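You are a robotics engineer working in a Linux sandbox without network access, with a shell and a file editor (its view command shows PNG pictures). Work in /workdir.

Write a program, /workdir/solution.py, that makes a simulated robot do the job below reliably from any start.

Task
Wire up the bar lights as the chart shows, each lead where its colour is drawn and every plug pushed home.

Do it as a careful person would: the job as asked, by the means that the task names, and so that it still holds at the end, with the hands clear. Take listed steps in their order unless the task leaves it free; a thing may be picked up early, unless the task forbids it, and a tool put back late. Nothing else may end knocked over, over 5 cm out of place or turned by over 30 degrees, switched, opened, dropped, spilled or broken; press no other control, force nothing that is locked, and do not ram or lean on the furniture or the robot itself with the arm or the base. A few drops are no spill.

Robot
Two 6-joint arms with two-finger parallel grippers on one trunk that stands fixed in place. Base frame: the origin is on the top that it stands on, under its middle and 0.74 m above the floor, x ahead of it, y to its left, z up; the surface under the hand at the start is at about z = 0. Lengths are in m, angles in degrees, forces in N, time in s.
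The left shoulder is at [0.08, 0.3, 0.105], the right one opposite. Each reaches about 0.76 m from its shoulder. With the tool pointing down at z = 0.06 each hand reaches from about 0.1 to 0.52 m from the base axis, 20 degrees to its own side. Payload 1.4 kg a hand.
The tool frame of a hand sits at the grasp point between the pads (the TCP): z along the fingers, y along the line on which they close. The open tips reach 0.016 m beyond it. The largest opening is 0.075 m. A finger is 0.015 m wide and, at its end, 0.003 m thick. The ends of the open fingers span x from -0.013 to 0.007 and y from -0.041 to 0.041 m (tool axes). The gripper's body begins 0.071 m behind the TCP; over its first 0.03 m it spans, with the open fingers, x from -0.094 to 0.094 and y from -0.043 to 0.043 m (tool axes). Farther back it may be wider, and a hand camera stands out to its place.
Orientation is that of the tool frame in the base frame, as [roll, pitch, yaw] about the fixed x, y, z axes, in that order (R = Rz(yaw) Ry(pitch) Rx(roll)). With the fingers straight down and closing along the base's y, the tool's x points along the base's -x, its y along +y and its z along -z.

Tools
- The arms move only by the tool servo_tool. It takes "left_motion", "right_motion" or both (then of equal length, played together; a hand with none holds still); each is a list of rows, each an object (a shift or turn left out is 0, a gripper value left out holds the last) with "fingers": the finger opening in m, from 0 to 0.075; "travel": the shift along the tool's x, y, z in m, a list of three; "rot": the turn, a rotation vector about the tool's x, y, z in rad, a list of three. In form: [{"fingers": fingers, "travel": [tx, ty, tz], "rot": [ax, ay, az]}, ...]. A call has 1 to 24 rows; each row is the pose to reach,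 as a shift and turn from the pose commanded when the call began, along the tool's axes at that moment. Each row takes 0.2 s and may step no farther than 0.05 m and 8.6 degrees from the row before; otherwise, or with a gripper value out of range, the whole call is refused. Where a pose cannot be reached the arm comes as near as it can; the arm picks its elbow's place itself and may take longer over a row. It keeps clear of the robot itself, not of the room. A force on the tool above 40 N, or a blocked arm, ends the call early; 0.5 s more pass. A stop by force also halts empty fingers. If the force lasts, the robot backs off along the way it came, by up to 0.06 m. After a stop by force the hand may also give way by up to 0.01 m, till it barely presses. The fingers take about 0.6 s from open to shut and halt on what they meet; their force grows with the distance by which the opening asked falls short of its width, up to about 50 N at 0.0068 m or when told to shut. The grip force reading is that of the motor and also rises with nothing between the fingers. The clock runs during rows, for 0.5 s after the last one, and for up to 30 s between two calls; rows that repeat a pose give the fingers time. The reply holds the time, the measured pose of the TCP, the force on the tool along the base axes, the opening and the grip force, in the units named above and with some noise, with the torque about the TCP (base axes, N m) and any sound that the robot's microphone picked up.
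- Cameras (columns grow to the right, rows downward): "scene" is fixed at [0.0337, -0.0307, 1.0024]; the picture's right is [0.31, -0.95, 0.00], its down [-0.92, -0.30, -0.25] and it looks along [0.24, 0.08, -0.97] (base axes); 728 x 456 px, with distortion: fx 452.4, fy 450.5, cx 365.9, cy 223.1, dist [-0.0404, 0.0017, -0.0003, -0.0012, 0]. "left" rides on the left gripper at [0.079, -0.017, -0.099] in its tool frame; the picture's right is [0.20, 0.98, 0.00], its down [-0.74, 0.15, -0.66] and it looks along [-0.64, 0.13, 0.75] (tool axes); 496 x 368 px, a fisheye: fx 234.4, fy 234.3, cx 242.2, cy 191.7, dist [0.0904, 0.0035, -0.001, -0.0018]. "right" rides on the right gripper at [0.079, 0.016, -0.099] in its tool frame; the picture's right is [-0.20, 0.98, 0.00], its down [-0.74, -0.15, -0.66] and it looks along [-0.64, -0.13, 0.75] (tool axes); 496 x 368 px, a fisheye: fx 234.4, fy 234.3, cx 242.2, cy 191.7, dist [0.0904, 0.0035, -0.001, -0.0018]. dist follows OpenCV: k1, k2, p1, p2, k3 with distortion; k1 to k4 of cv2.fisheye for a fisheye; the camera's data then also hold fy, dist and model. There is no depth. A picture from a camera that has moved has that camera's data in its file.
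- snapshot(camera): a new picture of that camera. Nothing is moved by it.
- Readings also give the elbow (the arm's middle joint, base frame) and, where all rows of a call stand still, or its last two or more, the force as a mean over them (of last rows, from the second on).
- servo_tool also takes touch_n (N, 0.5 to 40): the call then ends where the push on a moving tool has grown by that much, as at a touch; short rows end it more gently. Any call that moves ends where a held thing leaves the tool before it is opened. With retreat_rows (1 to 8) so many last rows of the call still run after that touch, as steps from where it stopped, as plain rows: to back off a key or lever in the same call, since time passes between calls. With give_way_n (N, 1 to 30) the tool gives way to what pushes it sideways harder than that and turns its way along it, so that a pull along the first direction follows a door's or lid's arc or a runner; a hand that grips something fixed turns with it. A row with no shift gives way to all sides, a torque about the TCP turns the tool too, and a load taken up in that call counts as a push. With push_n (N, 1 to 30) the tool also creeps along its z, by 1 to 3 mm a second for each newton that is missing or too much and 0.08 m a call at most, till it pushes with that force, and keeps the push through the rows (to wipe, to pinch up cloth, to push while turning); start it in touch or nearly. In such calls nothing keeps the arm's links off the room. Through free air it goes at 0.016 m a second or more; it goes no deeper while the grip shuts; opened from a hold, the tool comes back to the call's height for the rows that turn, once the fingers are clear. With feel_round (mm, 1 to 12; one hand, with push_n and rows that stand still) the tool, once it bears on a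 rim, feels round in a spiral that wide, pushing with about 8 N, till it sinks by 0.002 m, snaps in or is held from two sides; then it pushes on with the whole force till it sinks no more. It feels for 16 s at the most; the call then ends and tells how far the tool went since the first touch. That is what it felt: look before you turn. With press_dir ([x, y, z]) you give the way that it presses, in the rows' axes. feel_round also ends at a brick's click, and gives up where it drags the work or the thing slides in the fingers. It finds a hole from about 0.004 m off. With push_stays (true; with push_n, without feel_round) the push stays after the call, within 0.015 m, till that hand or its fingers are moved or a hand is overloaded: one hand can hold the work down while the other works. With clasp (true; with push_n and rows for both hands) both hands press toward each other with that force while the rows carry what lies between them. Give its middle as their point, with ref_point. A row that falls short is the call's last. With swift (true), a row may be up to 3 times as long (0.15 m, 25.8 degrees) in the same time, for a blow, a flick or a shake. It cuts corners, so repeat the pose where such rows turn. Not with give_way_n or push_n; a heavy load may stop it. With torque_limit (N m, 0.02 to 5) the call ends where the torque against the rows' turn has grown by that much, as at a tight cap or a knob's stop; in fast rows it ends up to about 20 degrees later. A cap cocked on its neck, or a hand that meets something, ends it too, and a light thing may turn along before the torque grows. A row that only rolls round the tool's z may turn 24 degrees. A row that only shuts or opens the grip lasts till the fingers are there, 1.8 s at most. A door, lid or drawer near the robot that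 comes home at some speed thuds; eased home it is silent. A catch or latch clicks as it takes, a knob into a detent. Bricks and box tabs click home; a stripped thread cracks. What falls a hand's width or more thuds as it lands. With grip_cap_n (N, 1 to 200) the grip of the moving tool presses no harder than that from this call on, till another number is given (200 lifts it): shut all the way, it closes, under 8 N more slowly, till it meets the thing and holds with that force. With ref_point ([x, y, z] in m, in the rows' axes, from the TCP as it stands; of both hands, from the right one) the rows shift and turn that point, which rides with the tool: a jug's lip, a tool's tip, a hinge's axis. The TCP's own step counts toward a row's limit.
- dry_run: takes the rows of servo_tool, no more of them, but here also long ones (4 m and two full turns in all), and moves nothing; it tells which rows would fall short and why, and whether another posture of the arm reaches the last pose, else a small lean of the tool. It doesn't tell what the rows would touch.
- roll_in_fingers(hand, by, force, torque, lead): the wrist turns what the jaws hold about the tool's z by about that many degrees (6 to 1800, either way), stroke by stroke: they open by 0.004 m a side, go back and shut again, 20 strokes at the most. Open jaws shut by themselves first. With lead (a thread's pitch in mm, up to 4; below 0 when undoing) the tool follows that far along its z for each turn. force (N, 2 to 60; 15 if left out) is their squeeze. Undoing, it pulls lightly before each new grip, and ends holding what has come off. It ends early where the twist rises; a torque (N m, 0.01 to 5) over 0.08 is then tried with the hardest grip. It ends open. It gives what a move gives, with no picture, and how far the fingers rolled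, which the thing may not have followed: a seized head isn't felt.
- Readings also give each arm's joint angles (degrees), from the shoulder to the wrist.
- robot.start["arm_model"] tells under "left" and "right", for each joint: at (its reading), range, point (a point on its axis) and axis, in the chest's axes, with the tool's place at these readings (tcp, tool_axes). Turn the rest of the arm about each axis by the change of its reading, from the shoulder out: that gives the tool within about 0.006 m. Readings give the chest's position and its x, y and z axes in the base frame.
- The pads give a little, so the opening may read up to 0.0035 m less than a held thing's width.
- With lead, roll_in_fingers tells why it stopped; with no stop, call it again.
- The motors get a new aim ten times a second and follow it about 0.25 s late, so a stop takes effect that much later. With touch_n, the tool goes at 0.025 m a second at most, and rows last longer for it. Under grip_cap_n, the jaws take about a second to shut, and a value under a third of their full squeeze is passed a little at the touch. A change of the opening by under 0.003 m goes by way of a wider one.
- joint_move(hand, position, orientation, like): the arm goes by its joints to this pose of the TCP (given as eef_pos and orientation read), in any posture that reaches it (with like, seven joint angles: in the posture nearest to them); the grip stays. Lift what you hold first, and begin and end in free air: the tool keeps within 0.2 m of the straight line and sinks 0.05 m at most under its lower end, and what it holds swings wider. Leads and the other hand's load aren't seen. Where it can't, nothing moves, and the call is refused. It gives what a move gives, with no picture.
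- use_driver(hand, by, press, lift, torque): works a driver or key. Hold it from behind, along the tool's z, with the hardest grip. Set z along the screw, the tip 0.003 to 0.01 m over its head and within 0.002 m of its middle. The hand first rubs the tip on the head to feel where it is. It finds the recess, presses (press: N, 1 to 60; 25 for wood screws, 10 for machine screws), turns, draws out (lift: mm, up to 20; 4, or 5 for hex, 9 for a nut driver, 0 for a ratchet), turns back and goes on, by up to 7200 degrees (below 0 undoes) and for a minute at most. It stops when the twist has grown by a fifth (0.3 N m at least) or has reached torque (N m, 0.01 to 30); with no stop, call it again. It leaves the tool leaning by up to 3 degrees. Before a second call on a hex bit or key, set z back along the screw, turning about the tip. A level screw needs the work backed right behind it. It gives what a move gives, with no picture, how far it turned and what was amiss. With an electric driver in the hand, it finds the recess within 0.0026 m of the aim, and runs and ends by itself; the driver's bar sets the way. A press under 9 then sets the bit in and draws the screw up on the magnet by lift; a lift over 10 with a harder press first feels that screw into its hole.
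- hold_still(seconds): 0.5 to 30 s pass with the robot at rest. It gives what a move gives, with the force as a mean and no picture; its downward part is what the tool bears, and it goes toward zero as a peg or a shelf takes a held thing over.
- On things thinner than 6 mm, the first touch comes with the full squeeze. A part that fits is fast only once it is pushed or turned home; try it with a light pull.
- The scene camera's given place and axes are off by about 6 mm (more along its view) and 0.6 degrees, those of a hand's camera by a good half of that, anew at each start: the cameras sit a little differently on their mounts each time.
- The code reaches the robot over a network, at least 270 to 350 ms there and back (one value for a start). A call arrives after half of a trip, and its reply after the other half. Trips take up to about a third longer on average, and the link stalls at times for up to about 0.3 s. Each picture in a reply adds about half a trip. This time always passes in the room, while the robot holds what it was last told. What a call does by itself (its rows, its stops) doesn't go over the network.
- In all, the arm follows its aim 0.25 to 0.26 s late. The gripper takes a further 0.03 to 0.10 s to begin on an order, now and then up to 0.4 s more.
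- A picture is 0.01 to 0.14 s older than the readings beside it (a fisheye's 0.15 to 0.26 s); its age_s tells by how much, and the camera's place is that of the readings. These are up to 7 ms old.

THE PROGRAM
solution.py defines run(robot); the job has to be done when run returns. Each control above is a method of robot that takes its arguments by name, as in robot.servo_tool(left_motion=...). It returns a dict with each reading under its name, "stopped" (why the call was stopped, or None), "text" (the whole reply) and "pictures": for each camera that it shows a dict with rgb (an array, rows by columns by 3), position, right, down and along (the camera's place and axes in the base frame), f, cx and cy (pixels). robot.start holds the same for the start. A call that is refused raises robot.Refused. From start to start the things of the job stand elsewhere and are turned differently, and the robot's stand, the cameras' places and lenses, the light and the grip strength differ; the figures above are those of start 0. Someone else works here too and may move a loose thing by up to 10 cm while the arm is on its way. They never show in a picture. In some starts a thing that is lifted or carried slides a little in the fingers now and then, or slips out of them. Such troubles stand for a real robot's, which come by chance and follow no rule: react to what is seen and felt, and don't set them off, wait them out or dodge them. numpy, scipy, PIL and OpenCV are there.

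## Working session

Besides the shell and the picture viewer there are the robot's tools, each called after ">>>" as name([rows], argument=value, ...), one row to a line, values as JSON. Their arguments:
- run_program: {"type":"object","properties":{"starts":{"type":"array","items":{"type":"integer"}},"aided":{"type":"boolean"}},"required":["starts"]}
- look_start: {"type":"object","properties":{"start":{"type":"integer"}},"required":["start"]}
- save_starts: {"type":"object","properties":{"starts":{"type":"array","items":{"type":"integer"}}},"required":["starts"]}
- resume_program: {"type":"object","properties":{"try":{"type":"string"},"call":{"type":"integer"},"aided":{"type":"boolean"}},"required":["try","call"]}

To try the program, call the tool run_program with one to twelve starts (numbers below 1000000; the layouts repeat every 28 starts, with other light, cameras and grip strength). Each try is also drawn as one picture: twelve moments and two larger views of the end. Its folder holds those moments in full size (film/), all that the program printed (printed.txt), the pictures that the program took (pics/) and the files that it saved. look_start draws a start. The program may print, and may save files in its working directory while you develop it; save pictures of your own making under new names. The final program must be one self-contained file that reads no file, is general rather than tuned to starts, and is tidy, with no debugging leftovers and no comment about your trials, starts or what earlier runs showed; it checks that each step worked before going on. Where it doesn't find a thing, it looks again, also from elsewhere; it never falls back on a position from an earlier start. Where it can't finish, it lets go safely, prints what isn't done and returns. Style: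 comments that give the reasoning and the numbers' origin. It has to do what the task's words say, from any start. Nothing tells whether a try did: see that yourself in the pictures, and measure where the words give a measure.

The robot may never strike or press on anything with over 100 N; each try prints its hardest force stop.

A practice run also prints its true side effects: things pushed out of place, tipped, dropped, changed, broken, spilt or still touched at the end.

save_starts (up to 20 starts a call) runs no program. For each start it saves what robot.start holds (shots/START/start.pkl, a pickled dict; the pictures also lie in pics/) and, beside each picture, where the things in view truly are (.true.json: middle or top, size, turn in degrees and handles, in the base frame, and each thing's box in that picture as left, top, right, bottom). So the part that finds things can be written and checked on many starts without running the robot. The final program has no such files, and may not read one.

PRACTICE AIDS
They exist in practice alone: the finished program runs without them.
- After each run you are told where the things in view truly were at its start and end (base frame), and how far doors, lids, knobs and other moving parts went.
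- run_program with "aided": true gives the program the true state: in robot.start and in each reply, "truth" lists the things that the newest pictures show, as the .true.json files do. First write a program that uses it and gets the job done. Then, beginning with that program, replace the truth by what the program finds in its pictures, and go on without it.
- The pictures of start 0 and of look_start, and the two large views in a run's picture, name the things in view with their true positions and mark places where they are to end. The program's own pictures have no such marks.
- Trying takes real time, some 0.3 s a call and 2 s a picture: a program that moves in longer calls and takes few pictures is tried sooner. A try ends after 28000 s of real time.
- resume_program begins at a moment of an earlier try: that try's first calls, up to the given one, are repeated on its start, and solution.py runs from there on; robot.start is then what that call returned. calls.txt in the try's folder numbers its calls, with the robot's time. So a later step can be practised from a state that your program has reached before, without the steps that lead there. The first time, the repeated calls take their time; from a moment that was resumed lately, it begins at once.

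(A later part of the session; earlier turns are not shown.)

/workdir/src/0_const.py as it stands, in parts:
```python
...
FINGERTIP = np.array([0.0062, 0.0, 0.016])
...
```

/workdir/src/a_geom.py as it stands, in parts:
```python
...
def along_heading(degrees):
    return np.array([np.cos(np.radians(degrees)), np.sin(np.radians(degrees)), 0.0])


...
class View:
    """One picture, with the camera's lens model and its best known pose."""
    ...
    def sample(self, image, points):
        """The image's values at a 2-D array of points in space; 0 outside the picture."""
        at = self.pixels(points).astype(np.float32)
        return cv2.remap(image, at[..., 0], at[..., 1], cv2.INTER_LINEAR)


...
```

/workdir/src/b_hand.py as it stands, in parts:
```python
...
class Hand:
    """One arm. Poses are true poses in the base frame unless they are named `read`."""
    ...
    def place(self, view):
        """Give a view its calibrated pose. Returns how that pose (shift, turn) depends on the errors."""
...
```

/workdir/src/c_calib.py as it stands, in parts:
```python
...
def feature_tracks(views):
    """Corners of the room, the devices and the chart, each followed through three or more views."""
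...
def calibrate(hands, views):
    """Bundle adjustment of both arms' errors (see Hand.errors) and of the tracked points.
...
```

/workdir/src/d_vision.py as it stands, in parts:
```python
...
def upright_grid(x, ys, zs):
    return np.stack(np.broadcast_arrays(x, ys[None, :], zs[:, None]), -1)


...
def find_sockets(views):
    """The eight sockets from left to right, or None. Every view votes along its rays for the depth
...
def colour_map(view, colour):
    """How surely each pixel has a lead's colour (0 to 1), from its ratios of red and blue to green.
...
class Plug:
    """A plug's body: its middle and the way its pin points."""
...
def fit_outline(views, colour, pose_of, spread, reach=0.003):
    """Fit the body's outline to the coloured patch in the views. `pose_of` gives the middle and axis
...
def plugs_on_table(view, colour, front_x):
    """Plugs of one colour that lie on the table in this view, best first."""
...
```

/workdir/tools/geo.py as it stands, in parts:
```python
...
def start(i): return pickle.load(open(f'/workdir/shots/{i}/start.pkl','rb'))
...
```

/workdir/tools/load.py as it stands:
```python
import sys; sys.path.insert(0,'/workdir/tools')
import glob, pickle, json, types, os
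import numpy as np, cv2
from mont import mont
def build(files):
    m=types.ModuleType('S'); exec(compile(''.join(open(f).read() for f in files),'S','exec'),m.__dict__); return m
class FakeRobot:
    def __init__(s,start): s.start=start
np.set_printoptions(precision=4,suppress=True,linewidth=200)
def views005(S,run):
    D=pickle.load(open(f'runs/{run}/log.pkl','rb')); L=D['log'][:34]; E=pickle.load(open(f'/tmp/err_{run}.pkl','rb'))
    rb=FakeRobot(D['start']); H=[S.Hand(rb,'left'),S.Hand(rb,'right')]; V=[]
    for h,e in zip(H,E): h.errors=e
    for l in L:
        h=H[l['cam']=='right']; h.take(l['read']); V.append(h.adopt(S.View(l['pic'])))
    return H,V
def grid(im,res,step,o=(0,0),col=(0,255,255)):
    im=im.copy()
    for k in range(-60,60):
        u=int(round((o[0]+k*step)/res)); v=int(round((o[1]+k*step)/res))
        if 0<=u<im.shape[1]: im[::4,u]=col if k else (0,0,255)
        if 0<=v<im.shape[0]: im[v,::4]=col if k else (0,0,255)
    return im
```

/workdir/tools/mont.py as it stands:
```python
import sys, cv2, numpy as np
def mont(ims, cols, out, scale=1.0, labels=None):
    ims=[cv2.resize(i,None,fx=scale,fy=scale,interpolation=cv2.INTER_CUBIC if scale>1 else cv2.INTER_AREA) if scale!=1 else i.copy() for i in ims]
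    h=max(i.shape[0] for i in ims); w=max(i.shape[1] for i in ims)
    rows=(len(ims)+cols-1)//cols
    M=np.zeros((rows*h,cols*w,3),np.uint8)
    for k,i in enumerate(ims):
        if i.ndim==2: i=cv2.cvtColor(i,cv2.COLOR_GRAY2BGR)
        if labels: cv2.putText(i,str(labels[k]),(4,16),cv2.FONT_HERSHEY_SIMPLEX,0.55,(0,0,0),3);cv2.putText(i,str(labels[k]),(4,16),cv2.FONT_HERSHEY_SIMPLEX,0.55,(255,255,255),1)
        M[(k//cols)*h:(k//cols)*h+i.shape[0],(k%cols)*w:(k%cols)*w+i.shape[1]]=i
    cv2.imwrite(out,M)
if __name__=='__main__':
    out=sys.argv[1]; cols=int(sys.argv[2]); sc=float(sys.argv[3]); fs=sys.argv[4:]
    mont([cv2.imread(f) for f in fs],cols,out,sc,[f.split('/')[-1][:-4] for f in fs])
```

```bash
cd /workdir; cat > tools/L.py <<'EOF'
import sys; sys.path.insert(0,'/workdir/tools')
from load import *
def note(*a): pass
def mod(verbose=False):
    S=build(['src/'+f+'.py' for f in ('a_geom','0_const','b_hand','c_calib','d_vision','d2_chart','e_job')])
    S.note=(lambda *a: print(*a)) if verbose else note; S.keep=S.show=note; return S
def rundir(r): return sorted(glob.glob(f'/workdir/runs/{r}'if 'start' in r else f'/workdir/runs/{r}*'))[-1]
def records(r,upto=10**9,only=None):
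    f=open(rundir(r)+'/log.pkl','rb'); i=0
    while i<upto:
        try: d=pickle.load(f)
        except Exception: return
        if only is None or i in only: d['i']=i; yield d
        i+=1
def hands(S,r):
    st=pickle.load(open(rundir(r)+'/start.pkl','rb')); rb=FakeRobot(st); return rb,[S.Hand(rb,'left'),S.Hand(rb,'right')]
def view(S,d,H):
    v=S.View.__new__(S.View); v.__dict__.update(d); v.rgb=cv2.imdecode(d['png'],1); del v.png; v.hand=H[d['hand']=='right']
    v.hand.errors=d['errors']; v.held=d['held'] and S.Plug(*d['held']); return v
if __name__=='__main__':   # L.py run mode idx...
    mode=sys.argv[2]; idx=[]
    for a in sys.argv[3:]: idx+=list(range(int(a.split('-')[0]),int(a.split('-')[-1])+1))
    D={d['i']:d for d in records(sys.argv[1],max(idx)+1,set(idx))}; ims=[]
    sc={'z':2.0,'m':1.5,'f':0.8,'b':1.5,'s':0.53}[mode]; idx=[i for i in idx if i in D]
    for i in idx:
        im=cv2.imdecode(D[i]['png'],1)[...,::-1]
        if mode=='z': im=im[80:240,145:345]
        if mode=='m': im=im[20:250,112:378]
        ims.append(cv2.resize(im[::-1,::-1],None,fx=sc,fy=sc,interpolation=cv2.INTER_CUBIC if sc>1 else cv2.INTER_AREA))
    mont(ims,{'z':4,'m':4,'f':4,'b':2,'s':6}[mode],'/workdir/v/a.png',1,[f"{i} {D[i]['hand'][0]} {D[i]['tag']}" for i in idx])
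EOF
python3 tools/L.py 012_start14 s 0-17
cat > /tmp/a.py <<'EOF'
import sys; sys.path.insert(0,'/workdir/tools')
from L import *
S=mod(); TIP=S.FINGERTIP.copy()
for r in ('012_start0','012_start14'):
    rb,H=hands(S,r); D=list(records(r,400)); V=[view(S,d,H) for d in D[:18]]; W=[view(S,d,H) for d in D[18:]]
    tr=S.feature_tracks(V); ft=S.feature_tracks; S.feature_tracks=lambda v:tr
    for dz in (0,0.002,0.004,0.006):
        S.FINGERTIP=TIP-[0,0,dz]
        for h in H: h.errors=h.errors*0; h.gap=0.075
        sh=S.calibrate(H,V); s=S.find_sockets(V); zs={0:[],1:[]}
        for a,b in list(zip(W,W[1:])):
            if b.tag!='low' or len(zs[b.hand is H[1]])>=7: continue
            a.hand.place(a); b.hand.place(b); tip=b.tool_p+b.tool_R@TIP
            P=[p for c in S.COLOURS for p in S.plugs_on_table(a,c,0.45) if np.linalg.norm((p.centre-tip)[:2])<0.018]
            if P:
                p=P[0]; d,share=S.fit_outline([a,b],p.colour,lambda d:(p.centre+d[:3],S.along_heading(p.heading+d[3])),[.005,.005,.005,5]); zs[b.hand is H[1]].append((d[2]*1000,(tip[2]-p.centre[2]-d[2])*1000))
        print(r,dz,round(sh,3),(s[:,0]*1000).round(1),(s[:,2]*1000).round(1),[np.median(z,0).round(1) for z in zs.values()],[(h.errors[6:12]*1000).round(1) for h in H])
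    S.feature_tracks=ft
EOF
time python3 /tmp/a.py
```

```text
012_start0 0 0.888 [448.7 449.4 449.8 449.9 448.2 448.8 448.2 447.8] [36.8 36.3 36.2 36.1 37.6 36.9 37.4 38.6] [array([-0.4, 14.7]), array([-1.7, 13.5])] [array([-0.4, -1.6, -3.2,  3.8,  2.9, -7.9]), array([-6.7,  1.3,  4.3,  3.9,  6.8, -4.8])]
012_start0 0.002 0.889 [448.9 449.3 449.8 449.7 448.2 448.8 448.2 447.9] [38.7 38.4 38.3 38.2 39.5 39.  39.5 40.7] [array([ 1.2, 13.6]), array([-0.4, 12.4])] [array([-0.4, -1.6, -5.2,  4.2,  2.4, -7.6]), array([-6.8,  1.2,  2.3,  3. ,  6.8, -5.3])]
012_start0 0.004 0.881 [449.2 449.2 449.6 449.6 448.2 448.7 448.1 448. ] [40.7 40.5 40.4 40.3 41.5 41.1 41.7 42.7] [array([ 2.6, 12.3]), array([ 1.1, 10.8])] [array([-0.4, -1.5, -7.2,  4.8,  2.1, -7.2]), array([-6.7,  1. ,  0.3,  2.2,  6.9, -5.7])]
012_start0 0.006 0.861 [449.4 449.  449.4 449.5 448.1 448.5 447.9 448. ] [42.5 42.5 42.5 42.4 43.4 43.2 43.8 44.7] [array([ 4. , 10.7]), array([2.7, 9.2])] [array([-0.4, -1.4, -9.1,  5.3,  2. , -6.9]), array([-6.8,  0.9, -1.7,  1.5,  7. , -6.1])]
012_start14 0 0.875 [449.5 451.  450.1 451.5 451.4 451.1 450.3 452. ] [37.2 36.3 37.  35.6 35.6 35.4 35.7 34. ] [array([-2.3, 13.3]), array([-1.4, 15.8])] [array([-3.8,  2.7,  7.3,  2.4,  4.7, -3.5]), array([ 5. , -2.7, -0.4,  1.2,  5. ,  9.1])]
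012_start14 0.002 0.859 [449.3 451.  450.3 451.6 451.6 451.2 450.6 452. ] [39.3 38.4 38.8 37.6 37.6 37.4 37.5 36.3] [array([-0.7, 12. ]), array([-0.2, 13.3])] [array([-3.8,  2.7,  5.4,  3.1,  4.6, -5.3]), array([ 4.9, -2.9, -2.4,  0.3,  5.4,  8.5])]
012_start14 0.004 0.837 [449.2 451.  450.4 451.7 451.6 451.2 450.9 452. ] [41.5 40.5 40.7 39.6 39.6 39.5 39.5 38.8] [array([ 1. , 10.7]), array([ 1.4, 13.2])] [array([-3.7,  2.7,  3.4,  3.6,  4.4, -5. ]), array([ 4.9, -3.2, -4.6, -0.5,  6. ,  5.7])]
012_start14 0.006 0.802 [448.9 451.  450.5 451.7 451.6 451.2 451.1 450. ] [43.6 42.6 42.5 41.6 41.6 41.5 41.3 42.4] [array([2.4, 9.9]), array([ 3. , 11.8])] [array([-3.8,  2.8,  1.4,  4. ,  4.5, -4.7]), array([ 4.8, -3.4, -6.7, -1.3,  7. ,  5.2])]
real	1m25.771s
user	1m31.020s
sys	0m3.050s
```

View /workdir/v/a.png

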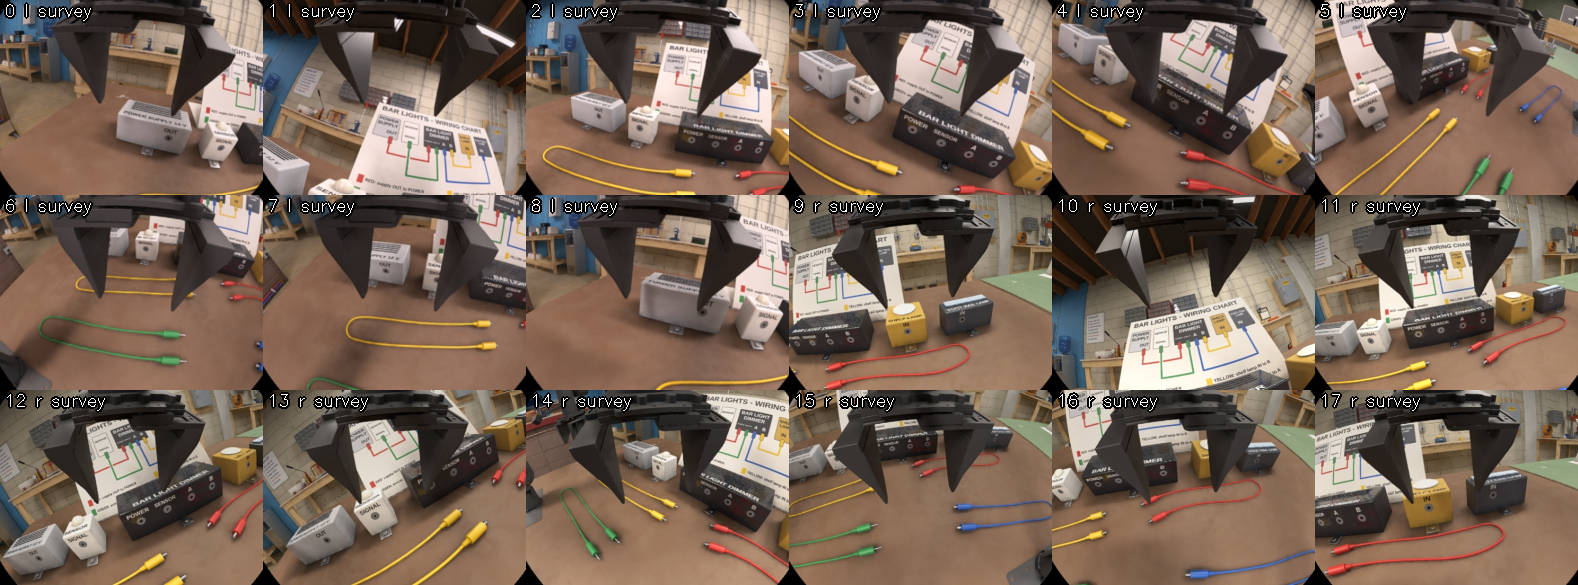

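```bash
cd /workdir; cat > /tmp/a.py <<'EOF'
import sys; sys.path.insert(0,'/workdir/tools')
from L import *
S=mod(); ims=[]
for r in ('012_start0','012_start14'):
    rb,H=hands(S,r); D=list(records(r,400)); 
    for i in (1,10):
        v=view(S,D[i],H); v.hand.errors=D[20]['errors'] if D[20]['hand']==D[i]['hand'] else v.hand.errors
        G=S.upright_grid(0.68,np.arange(0.25,-0.3,-0.00075),np.arange(0.3,0.05,-0.00075)); im=v.sample(v.rgb,G)
        lab=np.zeros_like(im)
        for c,rgb in zip(S.COLOURS,((255,0,0),(0,255,0),(0,80,255),(255,255,0))): lab[v.sample(S.colour_map(v,c),G)>0.3]=rgb
        ims.append(np.hstack([im,lab])[...,::-1])
cv2.imwrite('v/a.png',np.vstack(ims))
EOF
python3 /tmp/a.py; grep -n -B7 "landed on\|no hand can\|didn't close" runs/012_start14/log.txt | grep -v "loose" | cut -c1-170 | head -60
```

```text
779-  grip left (-0.01, 35.0, 0, 0, 0.03) 0.06
780-  low     t=976.4 c=556 p=[ 318.3 -112.7   41.6] lag=[-2.1  1.  -9.3] F=[-0.2 -1.8  2.5] gap=0.0304
781-  [view 177 l low c=557] [ 318.4 -111.8   41.3]
782-   stereo [ 3.7 -3.5 -3.3] [ 0.157 -0.031] 0.883 [ 329.3 -125.6    3.2]
783-  down    t=978.5 c=558 p=[ 319.9 -115.2   20.5] lag=[-2.4  0.8 -9.4] F=[-0.3  0.1  1. ] gap=0.0304
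784-   tip [ 322.9 -118.4    3.9] off [0.2 0.  7.1]
785:!! SETBACK the fingers landed on something
--
1112-  grip left (-0.013000000000000001, 35.0, 0, 0, 0.03) 0.21
1113-  low     t=1319.5 c=784 p=[ 317.8 -107.5   43.6] lag=[ -0.    3.2 -11.5] F=[-1.5  3.2  1.5] gap=0.0295
1114-  [view 248 l low c=785] [ 318.  -106.4   43. ]
1115-   stereo [ 4.  -3.3 -3.3] [ 0.067 -0.034] 0.867 [ 333.2 -120.2    3.2]
1116-  down    t=1321.6 c=786 p=[ 320.2 -107.1   21.1] lag=[  1.3   2.6 -10.2] F=[-0.2  0.   0.8] gap=0.0295
1117-   tip [ 323.2 -110.3    4.5] off [-1.3  0.7  7.7]
1118:!! SETBACK the fingers landed on something
--
1205-  grip right (-0.01, 35.0, 0, 0, 0.03) 0.0
1206-  [view 268 r look c=848] [342.4 -96.4  72. ]
1208-!! SETBACK the plug isn't where it was
1209-  [view 269 r look c=851] [342.4 -97.5  83.3]
1211-== socket 7 from the left (yellow) try 6 plug [ 0.447 -0.246  0.006] 89.178 socket [ 0.45  -0.274  0.036]
1212:!! SETBACK no hand can get at the plug
--
1222-  grip right (-0.01, 35.0, 12, 0, 0.03) 3.09
1223-  low     t=1473.6 c=858 p=[ 215.3 -169.    41.6] lag=[-0.1 -3.1 -5.6] F=[ 0.5 -0.6  1.2] gap=0.0302
1224-  [view 273 r low c=859] [ 216.1 -168.6   41.5]
1225-   stereo [ 0.6  5.9 -3.7] [0.443 0.003] 0.767 [ 213.6 -150.9    2.8]
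1226-  down    t=1475.8 c=860 p=[ 221.6 -164.9   24.7] lag=[ -9.5  -3.3 -10.6] F=[ 0.7 -1.8  2.5] gap=0.0302
1227-   tip [ 220.1 -159.9    8.4] off [9.  0.4 8.4]
1228:!! SETBACK the fingers landed on something
--
1235-  grip right (-0.01, 35.0, 0, 0, 0.03) 3.03
1236-  low     t=1497.7 c=866 p=[321.9  39.7  23.9] lag=[12.   0.2  8.9] F=[-0.1 -0.8  1.7] gap=0.03
1237-  [view 276 r low c=867] [322.9  40.2  23.5]
1238-   stereo [-1.02  -1.109  0.813] [0.487 0.013] 0.549 [340.6  50.6   7.3]
1239-  down    t=1499.8 c=868 p=[326.   40.3  16.4] lag=[19.2 -1.3 -1.6] F=[-6.  -4.8  7.9] gap=0.0299
1240-   tip [327.4  43.9  -0.4] off [-7.   1.6 -1.1]
1241-  shut    t=1505.7 c=869 p=[330.6  42.3  16.4] lag=[14.5 -3.3 -1.7] F=[-2.7 -3.2  4.1] gap=0.0241
1242:!! SETBACK the fingers didn't close on the plug's body alone
--
1255-  grip right (-0.013000000000000001, 35.0, 12, 0, 0.03) 3.24
1256-  low     t=1556.5 c=881 p=[ 214.6 -176.1   30. ] lag=[-0.8  1.4  6.2] F=[ 0.5 -0.6  0. ] gap=0.0297
1257-  [view 281 r low c=882] [ 215.5 -175.9   30. ]
1258-   stereo [ 0.5  4.3 -2.6] [ 0.104 -0.02 ] 0.683 [ 212.8 -152.2    3.9]
1259-  down    t=1558.7 c=883 p=[ 214.4 -171.5   19.2] lag=[-4.5  3.7 -3.7] F=[ 1.1 -3.9 14.4] gap=0.0295
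1260-   tip [ 212.3 -167.     2.7] off [ 3.3 -2.   1.7]
1261-  shut    t=1561.4 c=885 p=[ 219.  -162.4   17.4] lag=[-9.5 -5.3 -3.7] F=[-1.1 -2.1 10.3] gap=0.003
1262:!! SETBACK the fingers didn't close on the plug's body alone
--
1291-  grip right (0.004, 20, 0, 18, 0.03) 3.05
1292-  [view 291 r look c=907] [ 244.5 -122.4   76.2]
1294-!! SETBACK no steady view of the plug
1295-  [view 292 r look c=910] [ 243.8 -122.8   85.3]
1297-== socket 7 from the left (yellow) try 7 plug [ 0.447 -0.246  0.006] 89.178 socket [ 0.45  -0.274  0.036]
1298:!! SETBACK no hand can get at the plug
1299-  [view 293 r look c=912] [ 243.9 -122.7   85.6]
1301-== socket 7 from the left (yellow) try 8 plug [ 0.447 -0.246  0.006] 89.178 socket [ 0.45  -0.274  0.036]
1302:!! SETBACK no hand can get at the plug
1303-  [view 294 r look c=914] [ 244.  -122.6   85.7]
1305-== socket 7 from the left (yellow) try 9 plug [ 0.447 -0.246  0.006] 89.178 socket [ 0.45  -0.274  0.036]
```

View /workdir/v/a.png

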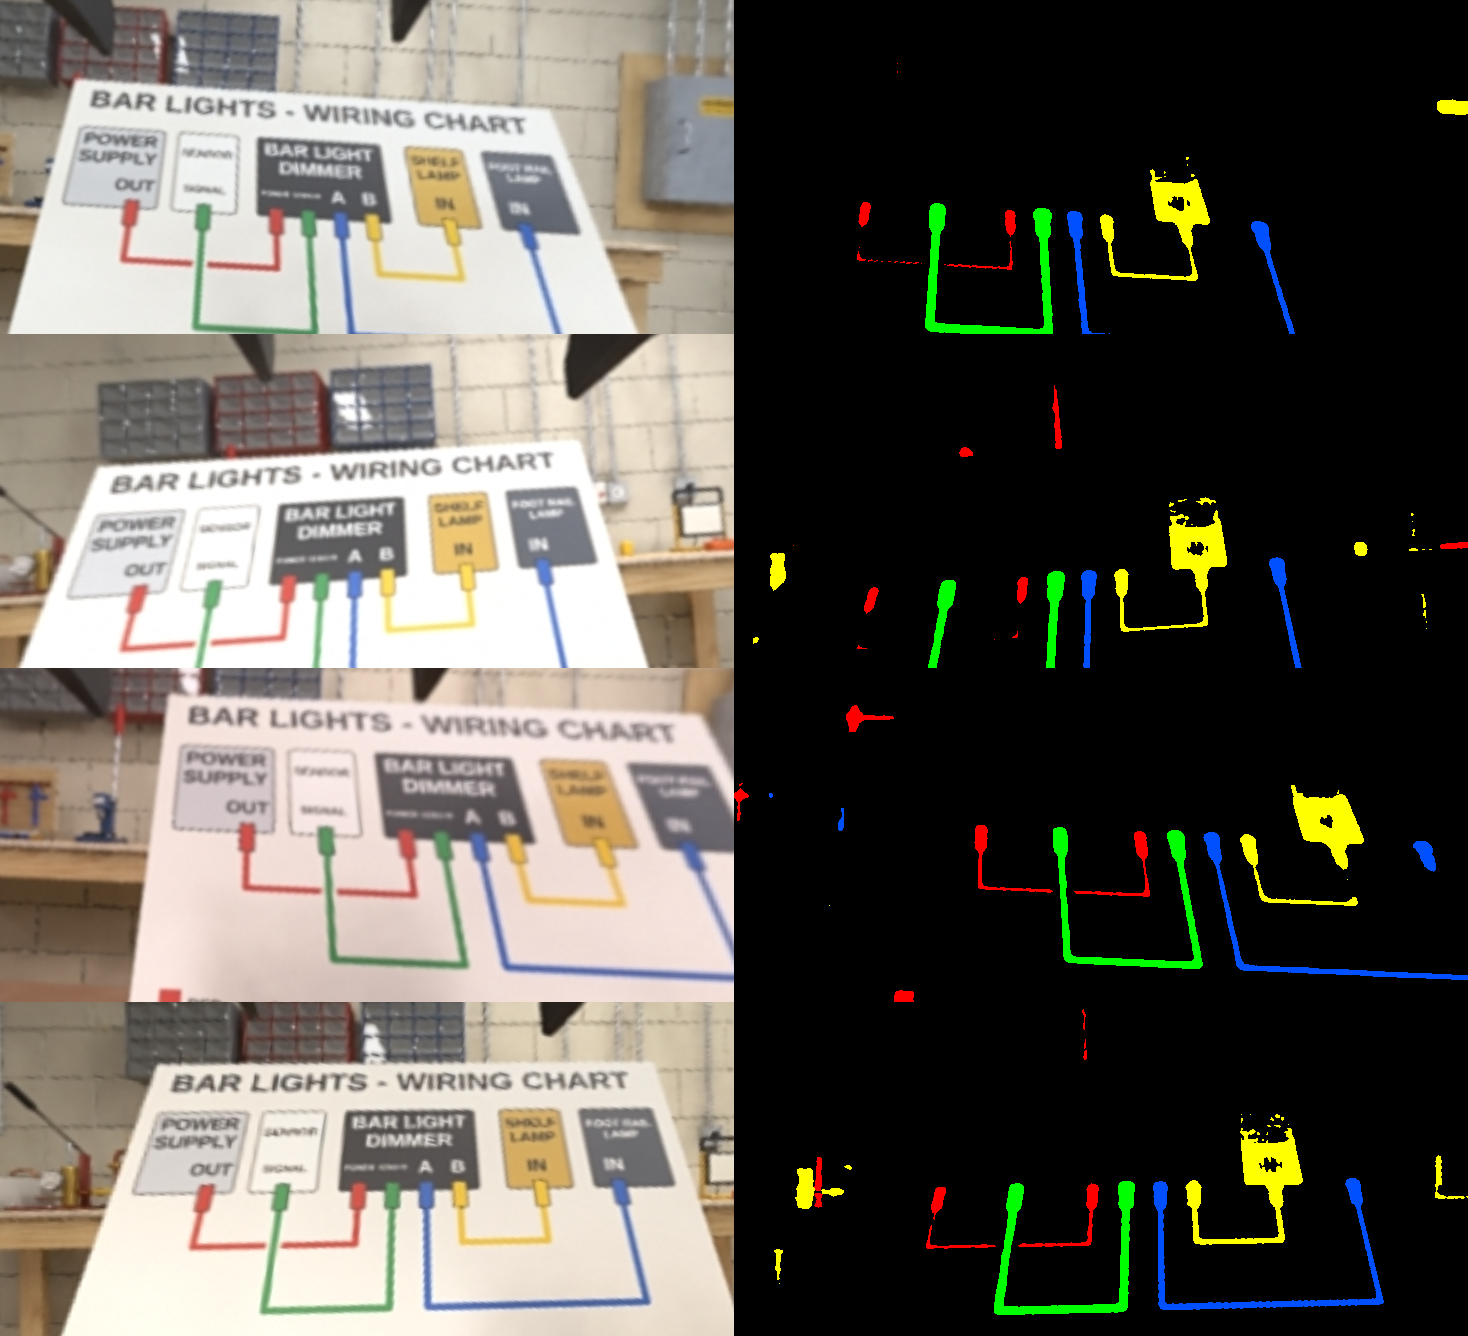

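```bash
cd /workdir && ls -la . src tools runs && wc -l src/* && cat tools/mk.sh && cat src/0_const.py src/a_geom.py
```

```text
.:
total 116
drwxr-xr-x 10 agent agent  4096 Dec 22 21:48 .
drwxr-xr-x 22 root  root   4096 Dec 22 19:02 ..
drwxr-xr-x  2 agent agent  4096 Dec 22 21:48 __pycache__
drwxr-xr-x  2 agent agent  4096 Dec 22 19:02 pics
drwxr-xr-x 14 agent agent  4096 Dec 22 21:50 runs
drwxr-xr-x 42 agent agent  4096 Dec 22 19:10 shots
-rw-r--r--  1 agent agent 74631 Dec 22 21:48 solution.py
drwxr-xr-x  2 agent agent  4096 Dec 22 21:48 src
drwxr-xr-x  3 agent agent  4096 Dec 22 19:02 start0
drwxr-xr-x  3 agent agent  4096 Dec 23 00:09 tools
drwxr-xr-x  2 agent agent  4096 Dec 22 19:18 v

runs:
total 56
drwxr-xr-x 14 agent agent 4096 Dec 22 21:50 .
drwxr-xr-x 10 agent agent 4096 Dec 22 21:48 ..
drwxr-xr-x  3 agent agent 4096 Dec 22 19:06 002_start1
drwxr-xr-x  4 agent agent 4096 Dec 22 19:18 004_start0
drwxr-xr-x  4 agent agent 4096 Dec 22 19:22 005_start0
drwxr-xr-x  4 agent agent 4096 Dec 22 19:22 005_start1
drwxr-xr-x  4 agent agent 4096 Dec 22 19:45 006_start0
drwxr-xr-x  4 agent agent 4096 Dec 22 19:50 007_start0
drwxr-xr-x  4 agent agent 4096 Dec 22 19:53 008_start0
drwxr-xr-x  4 agent agent 4096 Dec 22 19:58 009_start0
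drwxr-xr-x  3 agent agent 4096 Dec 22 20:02 010_start0
drwxr-xr-x  3 agent agent 4096 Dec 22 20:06 011_start0
drwxr-xr-x  3 agent agent 4096 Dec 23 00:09 012_start0
drwxr-xr-x  3 agent agent 4096 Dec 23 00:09 012_start14

src:
total 120
drwxr-xr-x  2 agent agent  4096 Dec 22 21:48 .
drwxr-xr-x 10 agent agent  4096 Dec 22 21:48 ..
-rw-r--r--  1 agent agent  1548 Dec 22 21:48 0_const.py
-rw-r--r--  1 agent agent  5802 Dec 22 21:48 a_geom.py
-rw-r--r--  1 agent agent 11466 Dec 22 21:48 b_hand.py
-rw-r--r--  1 agent agent  7150 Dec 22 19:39 c_calib.py
-rw-r--r--  1 agent agent   114 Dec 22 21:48 d2_chart.py
-rw-r--r--  1 agent agent 13887 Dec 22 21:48 d_vision.py
-rw-r--r--  1 agent agent 32916 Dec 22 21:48 e_job.py
-rw-r--r--  1 agent agent  2755 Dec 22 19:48 t1.py
-rw-r--r--  1 agent agent   677 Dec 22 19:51 t2.py
-rw-r--r--  1 agent agent  1528 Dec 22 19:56 t3.py
-rw-r--r--  1 agent agent  1889 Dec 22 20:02 t4.py
-rw-r--r--  1 agent agent  1299 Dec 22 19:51 t_head.py
-rw-r--r--  1 agent agent  1748 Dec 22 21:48 z_dev.py

tools:
total 64
drwxr-xr-x  3 agent agent 4096 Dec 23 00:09 .
drwxr-xr-x 10 agent agent 4096 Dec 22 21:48 ..
-rw-r--r--  1 agent agent 1737 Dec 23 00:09 L.py
drwxr-xr-x  2 agent agent 4096 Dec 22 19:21 __pycache__
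-rw-r--r--  1 agent agent 1651 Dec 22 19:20 dev.py
-rw-r--r--  1 agent agent 1730 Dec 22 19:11 geo.py
-rw-r--r--  1 agent agent 1841 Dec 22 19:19 kin.py
-rw-r--r--  1 agent agent 1197 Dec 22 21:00 lay.py
-rw-r--r--  1 agent agent 1058 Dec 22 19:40 load.py
-rwxr-xr-x  1 agent agent  359 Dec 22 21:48 mk.sh
-rw-r--r--  1 agent agent  936 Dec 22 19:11 mont.py
-rw-r--r--  1 agent agent  650 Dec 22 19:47 pics.py
-rw-r--r--  1 agent agent 2682 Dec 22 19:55 pnp.py
-rw-r--r--  1 agent agent 4284 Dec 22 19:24 sfm.py
-rw-r--r--  1 agent agent 1210 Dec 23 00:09 stats.py
   25 src/0_const.py
  143 src/a_geom.py
  218 src/b_hand.py
  131 src/c_calib.py
    4 src/d2_chart.py
  264 src/d_vision.py
  623 src/e_job.py
   45 src/t1.py
   10 src/t2.py
   25 src/t3.py
   34 src/t4.py
   22 src/t_head.py
   29 src/z_dev.py
 1573 total
#!/bin/bash
cd /workdir; F="src/a_geom.py src/0_const.py src/b_hand.py src/c_calib.py src/d_vision.py src/d2_chart.py src/e_job.py"
if [ "$1" = final ]; then cat $F | grep -v '#DEV$' > solution.py; else cat $F src/z_dev.py $1 > solution.py; fi
python3 -m py_compile solution.py && (python3 -m pyflakes solution.py 2>/dev/null | grep -v "redefinition" | head)

# ------------------------------------------------------------------ sizes

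# The gripper in tool axes: the robot's data sheet, filled in from its own cameras' pictures.
# FINGER is the finger on the +y side, shut; FINGERTIP is the tips' corner on the camera's side.
FINGER = np.array([[0.007, 0, 0.016], [-0.008, 0, 0.016], [0.007, 0.003, 0.016], [-0.008, 0.003, 0.016],
                   [0.003, 0, -0.069], [0.003, 0.026, -0.052], [0.003, 0.02, -0.069],
                   [-0.063, 0, -0.042], [-0.063, 0, -0.069]])
FINGERTIP = np.array([0.0062, 0.0, 0.016])
PALM = np.array([[x, y, z] for x in (0.002, -0.09) for y in (-0.048, 0.048) for z in (-0.069, -0.25)])
CAMERA_SIZE = 0.04

# The leads and devices, as measured in the hand cameras' pictures.
COLOURS = ('red', 'green', 'blue', 'yellow')
BODY_LENGTH, BODY_RADIUS = 0.028, 0.0065
PIN_LENGTH = {'red': 0.010, 'green': 0.014, 'blue': 0.010, 'yellow': 0.010}    # green is a jack
ABOVE_SOCKET = 0.031                     # from the sockets up to the devices' tops
# For each device: its first and last socket, how far its box reaches to the left and right of
# them, and how far its dome or bulb stands above its top.
DEVICES = ((0, 0, 0.12, 0.042, 0.0), (1, 1, 0.03, 0.03, 0.02), (2, 5, 0.031, 0.031, 0.0),
           (6, 6, 0.042, 0.042, 0.02), (7, 7, 0.042, 0.12, 0.02))

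# A finger's far edge slants by 43 degrees. It stays about 7 mm off the device when the hand leans
# by LEAN and the fingertips' corner is at GRIP_AT from the middle of the plug's body.
LEAN, GRIP_AT = 35.0, -0.010
import itertools

import cv2
import numpy as np
from scipy import ndimage
from scipy.spatial.transform import Rotation

# ------------------------------------------------------------------ geometry

X, Y, Z = np.eye(3)
FINGERS_DOWN = np.diag([-1.0, 1.0, -1.0])


def unit(v):
    return v / np.linalg.norm(v, axis=-1, keepdims=True)


def turn(vector):
    """Rotation matrix of a rotation vector."""
    return cv2.Rodrigues(np.asarray(vector, float))[0]


def turn_of(matrix):
    return Rotation.from_matrix(matrix).as_rotvec()


def nearest_rotation(matrix):
    u, _, v = np.linalg.svd(matrix)
    return u @ v


def wrap(degrees):
    return (degrees + 180.0) % 360.0 - 180.0


def heading_of(v):
    return float(np.degrees(np.arctan2(v[1], v[0])))


def along_heading(degrees):
    return np.array([np.cos(np.radians(degrees)), np.sin(np.radians(degrees)), 0.0])


def attitude(heading=0.0, lean=0.0, roll=0.0):
    """Tool axes for a level plug that points along `heading`: the fingertips lead the wrist by
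    `lean` along the plug, and the hand is rolled about the plug (tips to its left for roll > 0)."""
    h, l, r = np.radians([heading, lean, roll])
    return turn(h * Z) @ turn(r * X) @ turn(-l * Y) @ FINGERS_DOWN


def skin(corners, spacing):
    """Points about `spacing` apart on the lines between a solid's corners."""
    points = np.concatenate([np.linspace(a, b, int(np.linalg.norm(a - b) / spacing) + 2)
                             for i, a in enumerate(corners) for b in corners[:i]])
    return points[np.unique(np.round(points / spacing), axis=0, return_index=True)[1]]


def clearance(points, boxes):
    """How near points come to upright boxes, each given as (low corner, high corner); below 0 inside."""
    return min(np.maximum(low - points, points - high).max(-1).min() for low, high in boxes)


class View:
    """One picture, with the camera's lens model and its best known pose."""

    def __init__(self, picture):
        self.rgb = picture['rgb']
        self.focal = np.array([picture['f'], picture.get('fy', picture['f'])])
        self.centre = np.array([picture['cx'], picture['cy']])
        self.dist = np.asarray(picture['dist'], float)
        self.fisheye = picture['model'] == 'fisheye'
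        self.p = np.asarray(picture['position'], float)
        self.R = nearest_rotation(np.array([picture[k] for k in ('right', 'down', 'along')]).T)

    def pixels(self, points):
        x, y, z = np.moveaxis((np.asarray(points) - self.p) @ self.R, -1, 0)
        k = self.dist
        if self.fisheye:
            r = np.hypot(x, y) + 1e-12
            t = np.minimum(np.arctan2(r, z), 1.5)
            gain = t * (1 + t**2 * (k[0] + t**2 * (k[1] + t**2 * (k[2] + t**2 * k[3])))) / r
            u, v = gain * x, gain * y
        else:
            a, b = x / np.maximum(z, 1e-3), y / np.maximum(z, 1e-3)
            r2 = np.minimum(a * a + b * b, 4.0)
            gain = 1 + r2 * (k[0] + r2 * (k[1] + r2 * k[4]))
            u = a * gain + 2 * k[2] * a * b + k[3] * (r2 + 2 * a * a)
            v = b * gain + 2 * k[3] * a * b + k[2] * (r2 + 2 * b * b)
        return np.stack([u, v], -1) * self.focal + self.centre

    def bearings(self, pixels):
        """Unit directions of pixels in the camera's own axes."""
        flat = ((np.asarray(pixels, float) - self.centre) / self.focal).reshape(-1, 1, 2)
        undistort = cv2.fisheye.undistortPoints if self.fisheye else cv2.undistortPoints
        flat = undistort(flat, np.eye(3), self.dist).reshape(-1, 2)
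        return unit(np.c_[flat, np.ones(len(flat))])

    def on_plane(self, pixels, axis, value):
        """Where the pixels' rays meet the plane on which coordinate `axis` equals `value`."""
        rays = self.bearings(pixels) @ self.R.T
        return self.p + rays * ((value - self.p[axis]) / rays[:, axis])[:, None]

    def sample(self, image, points):
        """The image's values at a 2-D array of points in space; 0 outside the picture."""
        at = self.pixels(points).astype(np.float32)
        return cv2.remap(image, at[..., 0], at[..., 1], cv2.INTER_LINEAR)


class Chain:
    """Forward and inverse kinematics of one arm, from robot.start['arm_model']."""

    JOINTS = [0, 1, 3, 4, 5, 6]          # the model's third entry is no joint on these arms

    def __init__(self, model, chest):
        self.rest = np.radians(model['at'])[self.JOINTS]
        self.low, self.high = np.radians(model['range'])[self.JOINTS].T
        self.points = np.array(model['point'])[self.JOINTS] + chest
        self.axes = unit(np.array(model['axis'])[self.JOINTS])
        self.tcp = np.array(model['tcp']) + chest
        self.tool = nearest_rotation(np.array(model['tool_axes']).T)

    def forward(self, q):
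        """TCP, tool axes, and every joint's axis and point."""
        R, t = np.eye(3), np.zeros(3)
        axes, points = np.empty((6, 3)), np.empty((6, 3))
        for i in range(6):
            axes[i], points[i] = R @ self.axes[i], R @ self.points[i] + t
            R = R @ turn(self.axes[i] * (q[i] - self.rest[i]))
            t = points[i] - R @ self.points[i]
        return R @ self.tcp + t, R @ self.tool, axes, points

    def inverse(self, p, R, q):
        """Joint angles near q for a pose, and what they miss it by (m, with 1 rad as 0.2 m)."""
        for _ in range(30):
            at, axes_at, axes, points = self.forward(q)
            miss = np.r_[p - at, 0.2 * cv2.Rodrigues(R @ axes_at.T)[0].ravel()]
            if np.linalg.norm(miss) < 5e-5:
                break
            J = np.vstack([np.cross(axes, at - points).T, 0.2 * axes.T])
            step = J.T @ np.linalg.solve(J @ J.T + 1e-4 * np.eye(6), miss)
            q = np.clip(q + step * min(1.0, 0.4 / np.abs(step).max()), self.low, self.high)
        return q, float(np.linalg.norm(miss))
```

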